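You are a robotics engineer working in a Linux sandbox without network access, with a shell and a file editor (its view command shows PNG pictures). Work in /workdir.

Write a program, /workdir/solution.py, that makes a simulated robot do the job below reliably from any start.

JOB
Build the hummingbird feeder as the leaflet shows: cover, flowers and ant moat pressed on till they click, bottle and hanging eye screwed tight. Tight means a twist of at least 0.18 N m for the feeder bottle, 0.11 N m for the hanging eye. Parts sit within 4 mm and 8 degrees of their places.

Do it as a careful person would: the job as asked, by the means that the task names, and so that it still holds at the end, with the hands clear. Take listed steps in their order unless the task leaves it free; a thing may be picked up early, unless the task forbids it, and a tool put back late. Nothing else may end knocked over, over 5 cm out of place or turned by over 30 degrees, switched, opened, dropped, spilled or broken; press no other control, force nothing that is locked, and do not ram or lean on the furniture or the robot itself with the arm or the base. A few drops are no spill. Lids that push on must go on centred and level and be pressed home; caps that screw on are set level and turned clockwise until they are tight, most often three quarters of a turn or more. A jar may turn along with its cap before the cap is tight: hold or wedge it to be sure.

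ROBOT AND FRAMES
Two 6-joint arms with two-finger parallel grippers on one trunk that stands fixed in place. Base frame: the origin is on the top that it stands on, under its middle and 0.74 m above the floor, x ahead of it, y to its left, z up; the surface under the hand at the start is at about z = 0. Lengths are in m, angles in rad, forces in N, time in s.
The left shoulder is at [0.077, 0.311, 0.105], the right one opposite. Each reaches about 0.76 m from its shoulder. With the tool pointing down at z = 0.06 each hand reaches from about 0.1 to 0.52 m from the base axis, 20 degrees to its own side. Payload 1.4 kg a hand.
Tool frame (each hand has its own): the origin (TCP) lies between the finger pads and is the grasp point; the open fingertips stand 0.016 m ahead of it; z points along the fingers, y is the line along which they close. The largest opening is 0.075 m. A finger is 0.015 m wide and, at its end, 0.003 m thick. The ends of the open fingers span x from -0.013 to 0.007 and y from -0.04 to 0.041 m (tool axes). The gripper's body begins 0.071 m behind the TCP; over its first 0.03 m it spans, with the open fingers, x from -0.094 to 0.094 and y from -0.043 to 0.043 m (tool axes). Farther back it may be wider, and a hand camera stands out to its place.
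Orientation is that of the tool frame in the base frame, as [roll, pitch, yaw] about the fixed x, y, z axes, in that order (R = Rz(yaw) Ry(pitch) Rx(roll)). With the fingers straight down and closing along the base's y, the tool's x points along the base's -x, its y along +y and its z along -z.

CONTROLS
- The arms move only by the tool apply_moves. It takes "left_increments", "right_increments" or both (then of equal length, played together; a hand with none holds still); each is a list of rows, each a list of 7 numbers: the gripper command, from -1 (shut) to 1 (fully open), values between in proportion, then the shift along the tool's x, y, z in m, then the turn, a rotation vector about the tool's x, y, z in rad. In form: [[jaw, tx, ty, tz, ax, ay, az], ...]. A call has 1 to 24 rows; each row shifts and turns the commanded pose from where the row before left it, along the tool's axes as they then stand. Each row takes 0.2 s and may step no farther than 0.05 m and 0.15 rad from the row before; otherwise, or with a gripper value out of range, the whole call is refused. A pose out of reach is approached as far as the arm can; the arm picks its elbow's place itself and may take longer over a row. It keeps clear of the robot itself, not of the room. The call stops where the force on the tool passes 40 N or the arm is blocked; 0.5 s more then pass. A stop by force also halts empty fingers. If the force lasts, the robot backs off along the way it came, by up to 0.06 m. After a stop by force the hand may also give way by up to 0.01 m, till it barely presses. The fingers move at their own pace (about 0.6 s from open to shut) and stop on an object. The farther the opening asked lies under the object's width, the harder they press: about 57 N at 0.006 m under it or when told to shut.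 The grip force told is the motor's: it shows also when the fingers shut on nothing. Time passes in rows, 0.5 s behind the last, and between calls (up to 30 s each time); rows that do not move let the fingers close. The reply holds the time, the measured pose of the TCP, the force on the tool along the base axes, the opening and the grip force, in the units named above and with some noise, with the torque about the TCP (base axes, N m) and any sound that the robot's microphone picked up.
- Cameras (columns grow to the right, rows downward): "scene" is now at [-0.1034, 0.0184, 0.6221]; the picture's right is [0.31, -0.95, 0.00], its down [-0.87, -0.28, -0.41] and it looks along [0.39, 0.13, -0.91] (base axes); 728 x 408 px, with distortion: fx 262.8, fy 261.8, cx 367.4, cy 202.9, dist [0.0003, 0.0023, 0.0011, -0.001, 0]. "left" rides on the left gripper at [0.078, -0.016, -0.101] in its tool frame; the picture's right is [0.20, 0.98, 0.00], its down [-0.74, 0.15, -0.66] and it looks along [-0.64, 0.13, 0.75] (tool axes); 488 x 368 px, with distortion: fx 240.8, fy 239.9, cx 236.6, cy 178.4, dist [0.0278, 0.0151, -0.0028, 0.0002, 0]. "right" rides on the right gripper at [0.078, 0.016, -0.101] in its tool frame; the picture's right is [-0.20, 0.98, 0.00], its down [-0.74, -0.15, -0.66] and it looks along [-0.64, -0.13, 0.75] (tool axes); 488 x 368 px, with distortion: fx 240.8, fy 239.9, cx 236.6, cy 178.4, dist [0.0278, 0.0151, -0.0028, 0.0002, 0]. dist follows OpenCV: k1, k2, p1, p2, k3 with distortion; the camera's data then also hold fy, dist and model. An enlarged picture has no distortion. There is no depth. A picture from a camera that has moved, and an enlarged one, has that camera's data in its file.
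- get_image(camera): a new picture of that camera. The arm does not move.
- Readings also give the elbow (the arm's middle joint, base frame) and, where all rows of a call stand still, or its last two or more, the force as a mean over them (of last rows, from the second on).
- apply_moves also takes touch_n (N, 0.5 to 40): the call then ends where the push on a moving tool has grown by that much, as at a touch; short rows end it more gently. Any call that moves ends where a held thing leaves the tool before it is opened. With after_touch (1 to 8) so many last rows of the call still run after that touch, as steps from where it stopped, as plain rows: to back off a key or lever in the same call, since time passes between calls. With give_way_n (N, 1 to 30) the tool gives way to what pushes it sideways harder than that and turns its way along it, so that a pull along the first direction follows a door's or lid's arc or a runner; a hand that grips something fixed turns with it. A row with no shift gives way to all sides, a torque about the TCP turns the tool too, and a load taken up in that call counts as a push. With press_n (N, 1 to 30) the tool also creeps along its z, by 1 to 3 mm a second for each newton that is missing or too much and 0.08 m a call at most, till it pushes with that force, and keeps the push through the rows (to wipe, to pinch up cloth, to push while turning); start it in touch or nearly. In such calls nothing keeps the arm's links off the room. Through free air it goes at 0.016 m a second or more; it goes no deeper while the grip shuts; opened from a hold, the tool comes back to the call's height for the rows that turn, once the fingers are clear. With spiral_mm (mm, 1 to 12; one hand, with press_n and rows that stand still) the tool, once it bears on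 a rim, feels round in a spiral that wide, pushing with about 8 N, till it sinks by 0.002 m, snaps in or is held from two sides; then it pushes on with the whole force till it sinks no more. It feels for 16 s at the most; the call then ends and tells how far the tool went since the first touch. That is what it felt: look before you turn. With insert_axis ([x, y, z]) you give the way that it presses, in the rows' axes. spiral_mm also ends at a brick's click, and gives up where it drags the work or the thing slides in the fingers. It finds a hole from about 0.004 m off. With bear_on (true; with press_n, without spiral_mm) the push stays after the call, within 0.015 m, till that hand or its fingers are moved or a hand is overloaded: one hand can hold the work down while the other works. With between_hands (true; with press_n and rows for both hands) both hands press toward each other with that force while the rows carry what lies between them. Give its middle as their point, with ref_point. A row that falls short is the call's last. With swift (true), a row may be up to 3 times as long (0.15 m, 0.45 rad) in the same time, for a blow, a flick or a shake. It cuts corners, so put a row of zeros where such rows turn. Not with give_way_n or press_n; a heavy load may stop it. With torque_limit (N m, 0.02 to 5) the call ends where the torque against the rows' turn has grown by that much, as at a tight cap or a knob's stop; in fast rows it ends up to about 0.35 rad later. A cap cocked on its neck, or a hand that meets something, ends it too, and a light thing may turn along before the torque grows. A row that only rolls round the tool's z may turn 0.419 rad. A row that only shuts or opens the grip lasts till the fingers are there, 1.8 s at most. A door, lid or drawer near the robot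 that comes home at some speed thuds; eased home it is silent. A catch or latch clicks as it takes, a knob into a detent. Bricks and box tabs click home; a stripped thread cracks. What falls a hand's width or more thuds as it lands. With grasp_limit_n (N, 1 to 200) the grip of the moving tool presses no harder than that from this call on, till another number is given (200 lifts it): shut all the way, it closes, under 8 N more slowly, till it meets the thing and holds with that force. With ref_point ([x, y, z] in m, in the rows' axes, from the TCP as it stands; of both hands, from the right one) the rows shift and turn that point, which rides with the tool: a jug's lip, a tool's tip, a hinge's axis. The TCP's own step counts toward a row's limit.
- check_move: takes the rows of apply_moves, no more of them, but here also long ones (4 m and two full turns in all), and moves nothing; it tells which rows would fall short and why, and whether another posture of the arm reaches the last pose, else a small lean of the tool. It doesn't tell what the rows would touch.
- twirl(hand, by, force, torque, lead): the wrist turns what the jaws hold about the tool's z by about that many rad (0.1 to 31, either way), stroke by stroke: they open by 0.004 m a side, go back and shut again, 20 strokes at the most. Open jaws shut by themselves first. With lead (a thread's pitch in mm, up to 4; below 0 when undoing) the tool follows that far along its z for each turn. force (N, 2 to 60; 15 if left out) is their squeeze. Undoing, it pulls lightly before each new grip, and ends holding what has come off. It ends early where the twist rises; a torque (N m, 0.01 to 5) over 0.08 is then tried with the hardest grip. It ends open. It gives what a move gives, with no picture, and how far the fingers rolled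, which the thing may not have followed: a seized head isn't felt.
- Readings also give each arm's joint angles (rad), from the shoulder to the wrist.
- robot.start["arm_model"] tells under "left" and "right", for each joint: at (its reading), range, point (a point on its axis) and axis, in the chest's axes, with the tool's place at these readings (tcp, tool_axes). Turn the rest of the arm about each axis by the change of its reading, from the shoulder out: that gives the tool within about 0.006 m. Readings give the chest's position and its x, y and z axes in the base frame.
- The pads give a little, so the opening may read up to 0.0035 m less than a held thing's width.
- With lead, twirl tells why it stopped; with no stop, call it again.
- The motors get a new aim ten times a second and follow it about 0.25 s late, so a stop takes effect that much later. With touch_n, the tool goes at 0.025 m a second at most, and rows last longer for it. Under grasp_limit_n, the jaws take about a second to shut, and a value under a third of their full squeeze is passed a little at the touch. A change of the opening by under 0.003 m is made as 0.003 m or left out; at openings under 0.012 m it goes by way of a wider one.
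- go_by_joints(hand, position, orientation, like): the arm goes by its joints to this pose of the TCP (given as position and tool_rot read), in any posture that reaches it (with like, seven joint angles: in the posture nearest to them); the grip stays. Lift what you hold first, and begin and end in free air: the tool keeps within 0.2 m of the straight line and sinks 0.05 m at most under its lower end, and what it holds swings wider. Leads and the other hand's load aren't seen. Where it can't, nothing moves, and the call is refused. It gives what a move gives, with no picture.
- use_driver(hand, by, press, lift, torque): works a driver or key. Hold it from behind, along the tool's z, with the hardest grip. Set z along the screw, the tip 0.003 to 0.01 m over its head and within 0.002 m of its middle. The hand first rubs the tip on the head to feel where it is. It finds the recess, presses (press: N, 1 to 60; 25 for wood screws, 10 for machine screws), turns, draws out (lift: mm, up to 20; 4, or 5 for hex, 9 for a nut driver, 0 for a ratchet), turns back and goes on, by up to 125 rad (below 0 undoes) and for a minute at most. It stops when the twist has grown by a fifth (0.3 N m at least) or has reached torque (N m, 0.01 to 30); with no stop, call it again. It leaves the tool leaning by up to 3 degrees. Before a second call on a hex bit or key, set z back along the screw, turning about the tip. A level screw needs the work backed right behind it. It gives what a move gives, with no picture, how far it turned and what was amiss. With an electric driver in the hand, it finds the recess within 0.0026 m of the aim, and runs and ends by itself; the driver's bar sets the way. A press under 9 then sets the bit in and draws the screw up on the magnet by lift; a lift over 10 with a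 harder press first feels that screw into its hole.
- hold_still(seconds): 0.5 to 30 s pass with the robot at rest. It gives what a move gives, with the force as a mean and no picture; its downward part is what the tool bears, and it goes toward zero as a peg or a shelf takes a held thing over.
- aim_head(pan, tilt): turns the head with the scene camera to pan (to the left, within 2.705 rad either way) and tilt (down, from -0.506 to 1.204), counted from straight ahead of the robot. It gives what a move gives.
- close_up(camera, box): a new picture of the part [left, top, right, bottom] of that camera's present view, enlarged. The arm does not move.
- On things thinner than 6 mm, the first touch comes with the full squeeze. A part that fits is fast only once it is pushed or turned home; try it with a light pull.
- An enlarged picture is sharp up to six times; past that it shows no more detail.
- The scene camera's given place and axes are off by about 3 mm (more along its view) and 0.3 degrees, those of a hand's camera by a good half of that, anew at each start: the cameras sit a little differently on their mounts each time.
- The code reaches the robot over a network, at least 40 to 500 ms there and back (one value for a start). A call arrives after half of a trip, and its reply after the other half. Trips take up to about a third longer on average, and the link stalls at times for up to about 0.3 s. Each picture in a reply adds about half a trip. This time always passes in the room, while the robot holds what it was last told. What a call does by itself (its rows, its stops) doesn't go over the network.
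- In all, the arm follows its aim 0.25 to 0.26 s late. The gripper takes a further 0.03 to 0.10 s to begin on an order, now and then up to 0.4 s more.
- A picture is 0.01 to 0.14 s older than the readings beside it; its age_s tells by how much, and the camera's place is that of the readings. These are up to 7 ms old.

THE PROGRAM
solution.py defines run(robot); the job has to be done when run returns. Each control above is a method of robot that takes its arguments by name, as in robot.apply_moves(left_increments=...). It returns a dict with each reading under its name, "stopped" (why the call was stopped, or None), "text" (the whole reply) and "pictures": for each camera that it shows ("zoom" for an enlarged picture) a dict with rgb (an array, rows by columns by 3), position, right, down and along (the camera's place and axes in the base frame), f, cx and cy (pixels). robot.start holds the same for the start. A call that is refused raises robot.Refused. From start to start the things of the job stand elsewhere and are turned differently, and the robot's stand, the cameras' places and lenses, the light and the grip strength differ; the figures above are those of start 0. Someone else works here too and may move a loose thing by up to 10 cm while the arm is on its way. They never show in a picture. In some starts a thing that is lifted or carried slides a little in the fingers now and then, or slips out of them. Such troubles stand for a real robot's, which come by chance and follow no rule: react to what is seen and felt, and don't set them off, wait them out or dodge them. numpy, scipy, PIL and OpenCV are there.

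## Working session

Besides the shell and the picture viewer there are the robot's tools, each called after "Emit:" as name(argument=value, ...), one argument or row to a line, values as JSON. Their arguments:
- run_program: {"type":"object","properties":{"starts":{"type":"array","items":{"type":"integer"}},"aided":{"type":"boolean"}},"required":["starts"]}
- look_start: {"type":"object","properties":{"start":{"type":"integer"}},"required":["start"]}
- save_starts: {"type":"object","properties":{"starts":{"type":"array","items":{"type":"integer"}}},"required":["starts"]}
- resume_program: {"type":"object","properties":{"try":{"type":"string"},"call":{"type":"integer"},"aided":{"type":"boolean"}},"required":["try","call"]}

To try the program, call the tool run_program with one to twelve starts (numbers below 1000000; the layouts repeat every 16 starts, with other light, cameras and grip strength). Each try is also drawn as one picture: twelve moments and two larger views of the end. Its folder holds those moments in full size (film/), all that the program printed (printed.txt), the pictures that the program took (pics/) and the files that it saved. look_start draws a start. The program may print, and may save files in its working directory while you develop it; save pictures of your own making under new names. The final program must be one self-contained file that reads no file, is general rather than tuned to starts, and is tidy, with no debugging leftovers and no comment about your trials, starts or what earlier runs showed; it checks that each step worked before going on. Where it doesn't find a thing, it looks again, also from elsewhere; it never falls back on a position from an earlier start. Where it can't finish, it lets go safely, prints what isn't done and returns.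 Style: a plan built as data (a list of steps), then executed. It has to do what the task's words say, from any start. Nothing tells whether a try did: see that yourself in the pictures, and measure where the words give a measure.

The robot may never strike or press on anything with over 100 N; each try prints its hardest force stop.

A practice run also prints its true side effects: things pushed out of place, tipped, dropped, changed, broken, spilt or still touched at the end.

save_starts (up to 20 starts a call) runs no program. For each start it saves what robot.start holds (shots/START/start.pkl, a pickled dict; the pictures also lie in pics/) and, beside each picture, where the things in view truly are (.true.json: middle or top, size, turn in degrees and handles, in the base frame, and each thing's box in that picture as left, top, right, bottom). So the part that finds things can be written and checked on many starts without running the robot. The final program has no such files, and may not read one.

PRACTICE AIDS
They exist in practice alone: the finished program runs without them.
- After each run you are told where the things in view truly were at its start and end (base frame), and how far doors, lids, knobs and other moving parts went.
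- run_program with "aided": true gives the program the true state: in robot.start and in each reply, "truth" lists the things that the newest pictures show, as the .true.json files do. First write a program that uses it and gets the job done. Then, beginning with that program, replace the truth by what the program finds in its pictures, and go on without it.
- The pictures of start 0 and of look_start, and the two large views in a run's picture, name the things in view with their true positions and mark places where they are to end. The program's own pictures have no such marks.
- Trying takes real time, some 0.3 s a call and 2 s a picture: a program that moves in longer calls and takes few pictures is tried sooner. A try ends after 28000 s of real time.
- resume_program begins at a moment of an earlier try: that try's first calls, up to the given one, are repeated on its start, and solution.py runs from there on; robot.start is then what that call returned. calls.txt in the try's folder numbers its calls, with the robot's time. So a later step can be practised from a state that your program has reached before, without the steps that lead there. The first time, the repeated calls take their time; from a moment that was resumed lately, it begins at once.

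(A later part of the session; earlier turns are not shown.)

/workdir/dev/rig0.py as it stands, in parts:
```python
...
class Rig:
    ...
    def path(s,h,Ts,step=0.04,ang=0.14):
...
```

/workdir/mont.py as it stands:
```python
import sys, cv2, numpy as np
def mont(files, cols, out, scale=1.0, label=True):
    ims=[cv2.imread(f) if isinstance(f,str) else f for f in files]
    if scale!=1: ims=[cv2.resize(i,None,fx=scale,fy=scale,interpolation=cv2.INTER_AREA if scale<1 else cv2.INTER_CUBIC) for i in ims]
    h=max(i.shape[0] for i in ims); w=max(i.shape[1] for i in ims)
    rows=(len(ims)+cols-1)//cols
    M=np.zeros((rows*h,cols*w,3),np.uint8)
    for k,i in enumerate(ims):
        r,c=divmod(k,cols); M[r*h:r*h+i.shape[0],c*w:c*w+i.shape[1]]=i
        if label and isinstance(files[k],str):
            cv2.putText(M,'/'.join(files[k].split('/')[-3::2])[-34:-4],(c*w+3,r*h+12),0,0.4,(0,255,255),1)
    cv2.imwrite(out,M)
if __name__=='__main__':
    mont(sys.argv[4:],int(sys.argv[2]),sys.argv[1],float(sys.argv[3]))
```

View /workdir/tmp/a.png

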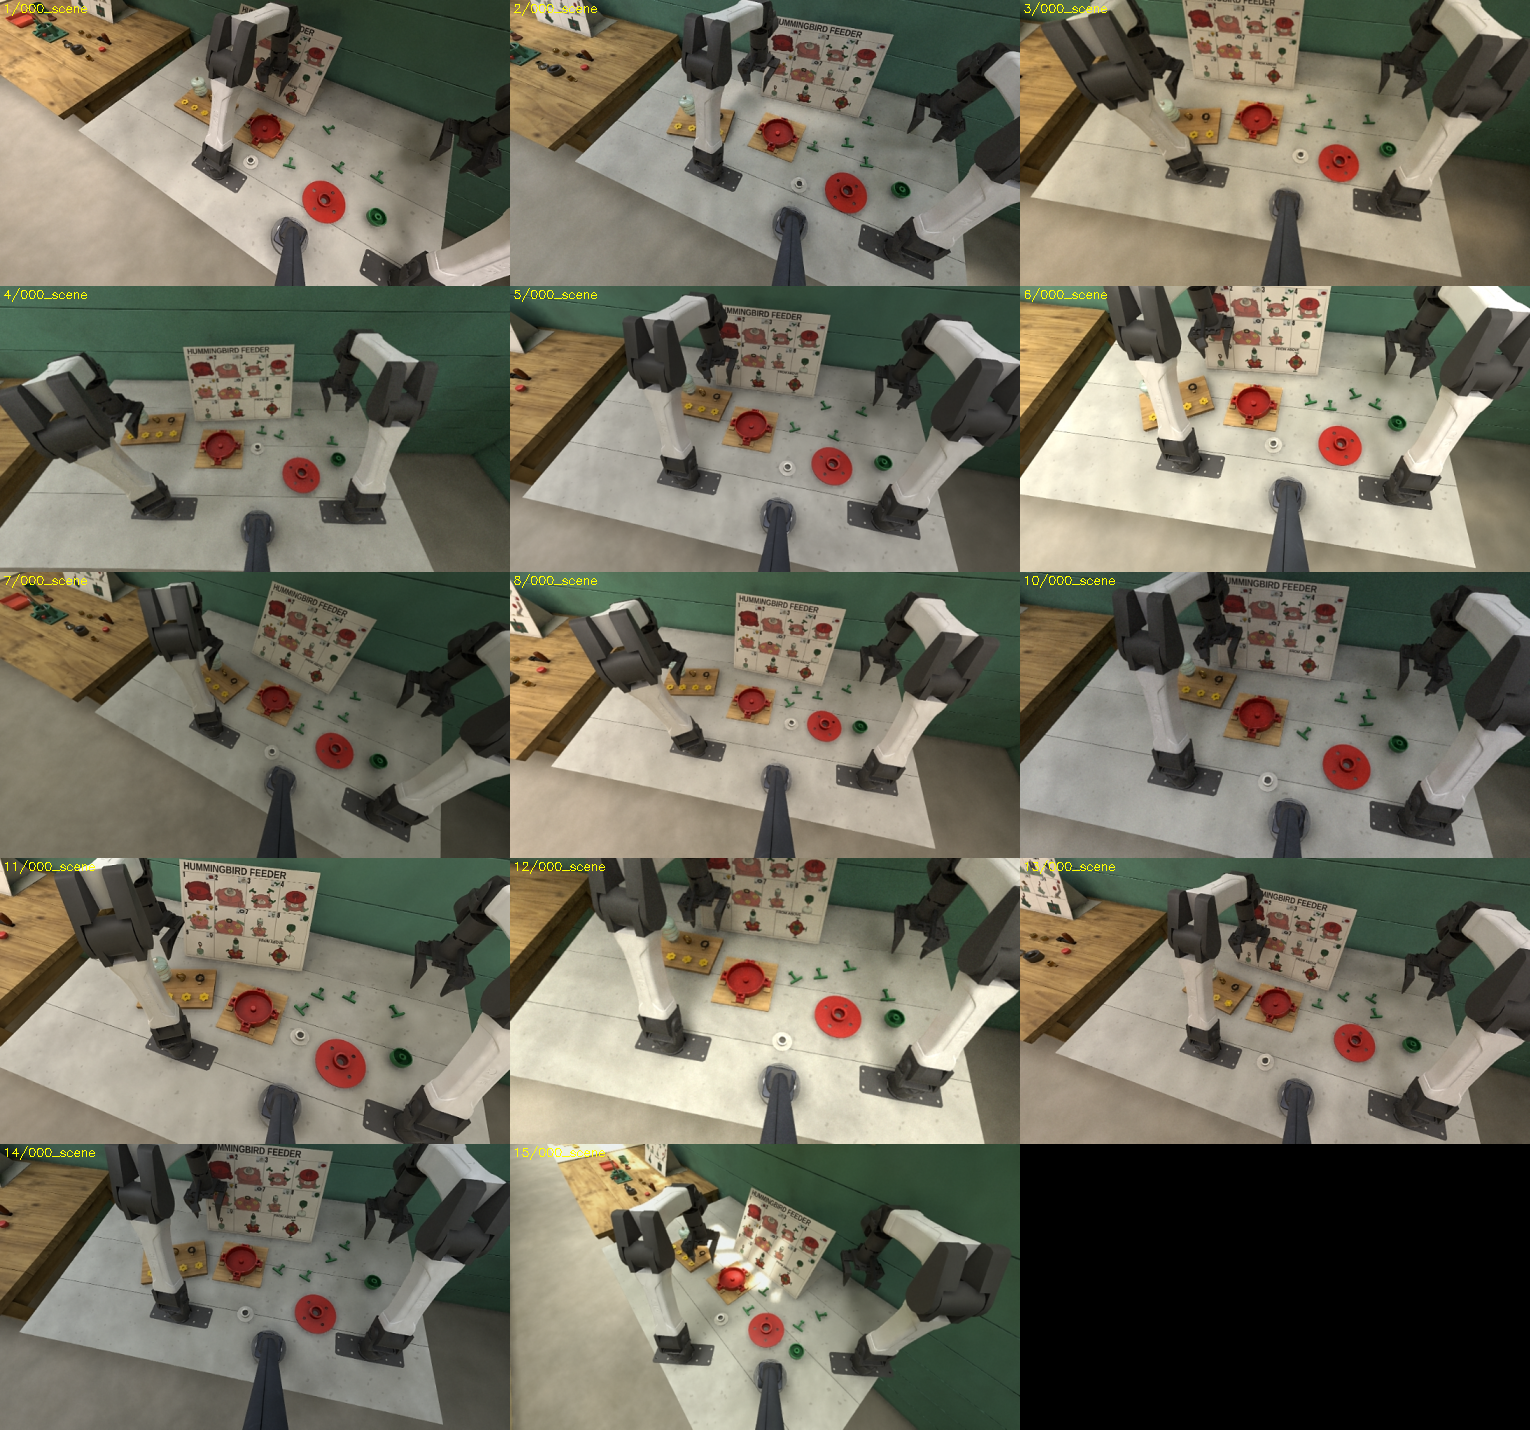

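View /workdir/tmp/b.png

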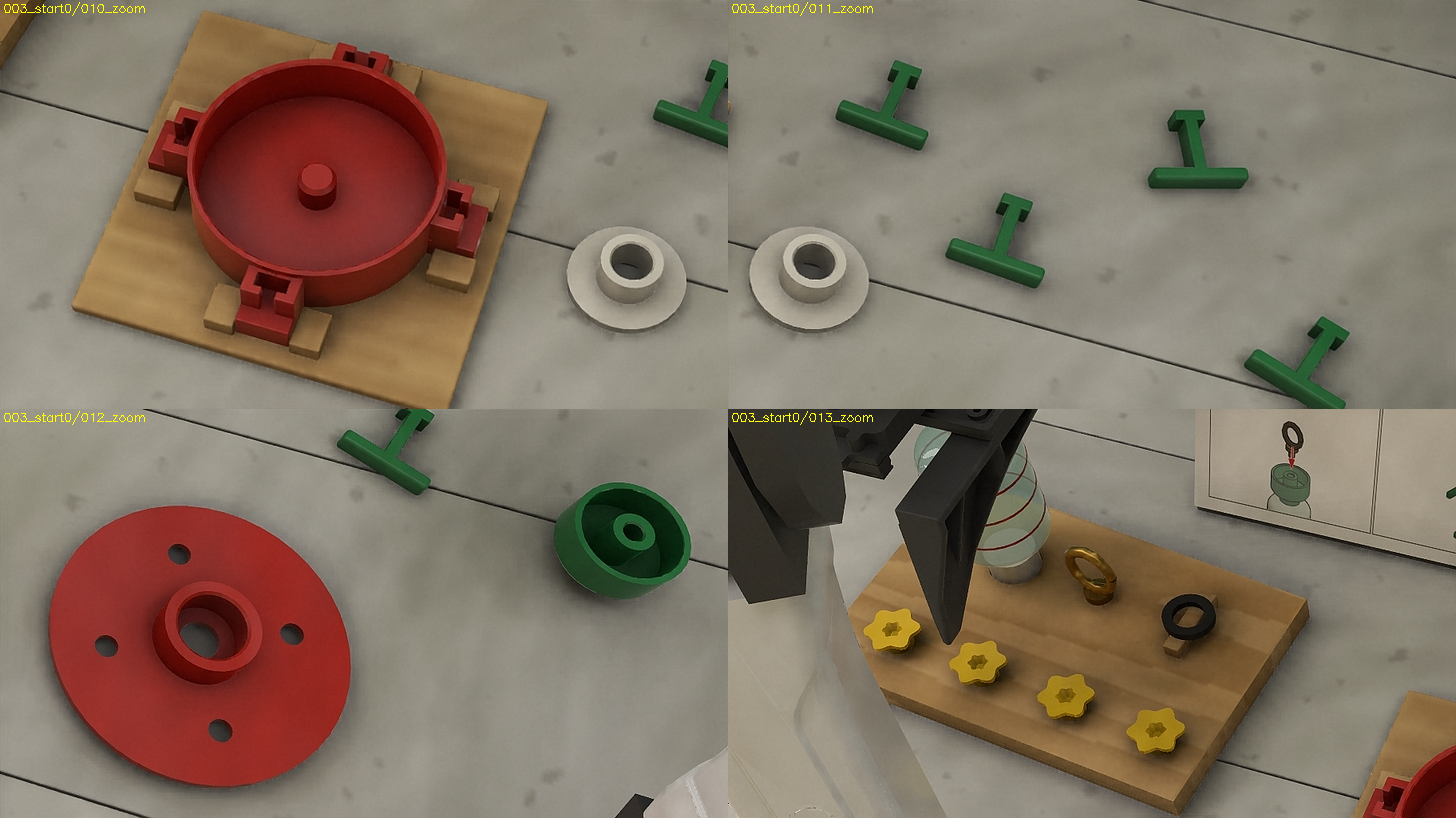

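View /workdir/tmp/c.png

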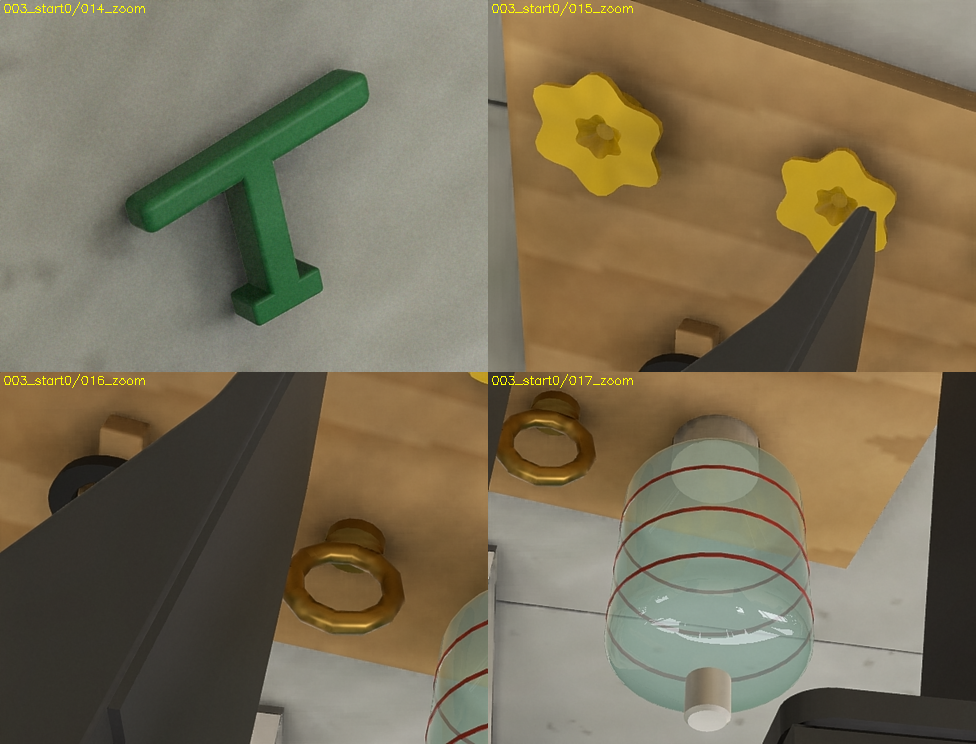

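View /workdir/tmp/d.png

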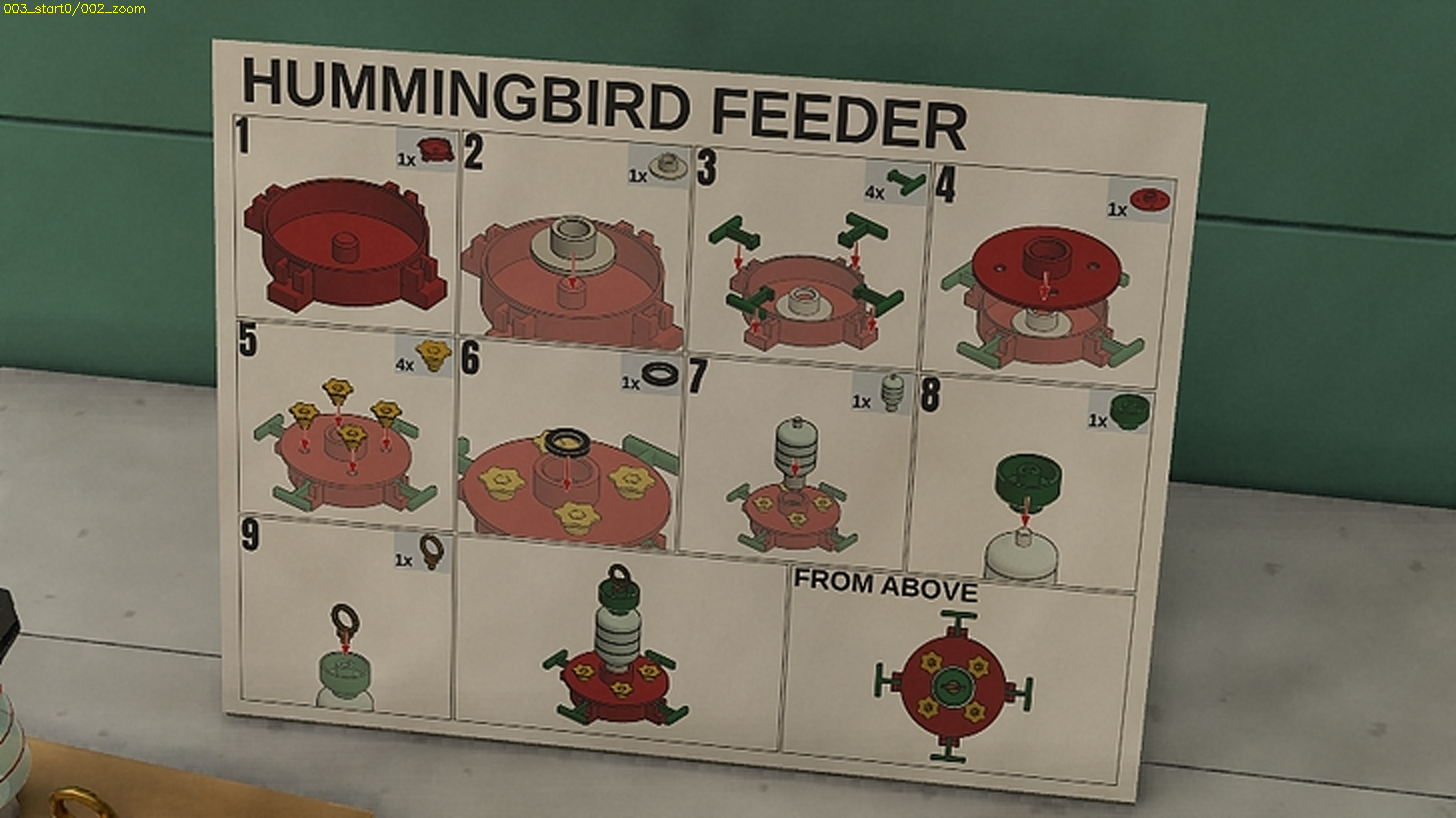

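```bash
cd /workdir && rm tmp/*.png; ls runs/005_start0/pics | grep png | tr '\n' ' '; python3 - <<'EOF'
import pickle
L=pickle.load(open('runs/005_start0/log.pkl','rb'))
for e in L[7:20:2]: print(e['n'],e['args'],e['reply']['text'])
EOF
cat runs/005_start0/pics/017_zoom.json
```

```text
000_left.png 000_right.png 000_scene.png 001_zoom.png 002_zoom.png 005_zoom.png 007_zoom.png 010_zoom.png 012_zoom.png 014_zoom.png 017_zoom.png 019_zoom.png 021_zoom.png 024_zoom.png 026_zoom.png 028_zoom.png 030_zoom.png 033_zoom.png 035_zoom.png 037_zoom.png 039_zoom.png 042_zoom.png 044_zoom.png 046_zoom.png 048_zoom.png 051_zoom.png 053_zoom.png 056_zoom.png 057_zoom.png 058_zoom.png 062_zoom.png 063_zoom.png 064_zoom.png 068_zoom.png 069_zoom.png 070_zoom.png 073_zoom.png 074_zoom.png 076_zoom.png 079_zoom.png 080_zoom.png 081_zoom.png 085_zoom.png 086_zoom.png 087_zoom.png 089_zoom.png 092_zoom.png 095_zoom.png 098_zoom.png 099_zoom.png 101_zoom.png 103_zoom.png 104_zoom.png 107_zoom.png 108_zoom.png 110_zoom.png 112_zoom.png 114_zoom.png 117_zoom.png 119_zoom.png 122_zoom.png 124_zoom.png 126_zoom.png 129_zoom.png 132_zoom.png 134_zoom.png 136_zoom.png 7 {'camera': 'left', 'box': [80, 0, 410, 249]} 1.51 times; it has an f, cx and cy of its own
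9 {'camera': 'left', 'box': [69, 0, 425, 268]} 1.40 times; it has an f, cx and cy of its own
11 {'camera': 'left', 'box': [69, 0, 419, 264]} 1.42 times; it has an f, cx and cy of its own
13 {'camera': 'left', 'box': [80, 0, 433, 266]} 1.41 times; it has an f, cx and cy of its own
15 {'camera': 'left', 'box': [80, 0, 431, 264]} 1.42 times; it has an f, cx and cy of its own
17 {'camera': 'left', 'box': [77, 0, 435, 270]} 1.39 times; it has an f, cx and cy of its own
19 {'camera': 'left', 'box': [81, 0, 435, 267]} 1.41 times; it has an f, cx and cy of its own
{"position": [0.2445, 0.157, 0.1897], "right": [0.3529, 0.9356, -0.0121], "down": [0.698, -0.2546, 0.6693], "along": [0.6231, -0.2446, -0.7429], "f": 342.2, "cx": 218.8, "cy": 249.2, "age_s": 0.081}
```

```bash
cd /workdir && head -20 runs/005_start0/calls.txt | tr '\n' ';'; cat > dev/data.py <<'EOF'
import pickle,glob,json,cv2,numpy as np
def load(run):
    L=pickle.load(open(f'{run}/log.pkl','rb'))
    fs=sorted(glob.glob(f'{run}/pics/*_zoom.png'),key=lambda f:int(f.split('/')[-1].split('_')[0]))
    Z=[e for e in L if e['name']=='close_up']
    for e,f in zip(Z,fs): e['file']=f
    return L,Z
def pic(f):
    p=json.load(open(f[:-4]+'.json')); p={k:(np.array(v) if isinstance(v,list) else v) for k,v in p.items()}
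    p['rgb']=cv2.imread(f)[:,:,::-1].copy(); return p
EOF
python3 - <<'EOF'
import sys;sys.path.insert(0,'dev')
from data import *
from mont import mont
L,Z=load('runs/005_start0')
f=lambda tags:[e['file'] for e in Z if e['tag'] in tags]
mont(f(['dish'])[1:13:2],3,'tmp/a.png',0.9)
mont([cv2.imread(x)[:,130:600] for x in f(['fing','tip'])[0::3]],3,'tmp/b.png')
mont(f(['fing','tip'])[1:3]+f(['fing','tip'])[10:12]+f(['fing','tip'])[13:15],3,'tmp/c.png',0.8)
mont(f(['valve','flower','ring','eye','bottle','perch','moat','cover']),5,'tmp/d.png',0.7)
EOF
```

```text
1 0.1 s close_up;2 0.2 s close_up;3 1.1 s apply_moves;4 3.3 s apply_moves;5 3.4 s close_up;6 4.5 s apply_moves;7 4.6 s close_up;8 6.4 s apply_moves;9 6.5 s close_up;10 8.7 s apply_moves;11 8.8 s close_up;12 10.9 s apply_moves;13 11.0 s close_up;14 12.8 s apply_moves;15 12.9 s close_up;16 14.8 s apply_moves;17 14.9 s close_up;18 17.0 s apply_moves;19 17.1 s close_up;20 19.1 s apply_moves;
```

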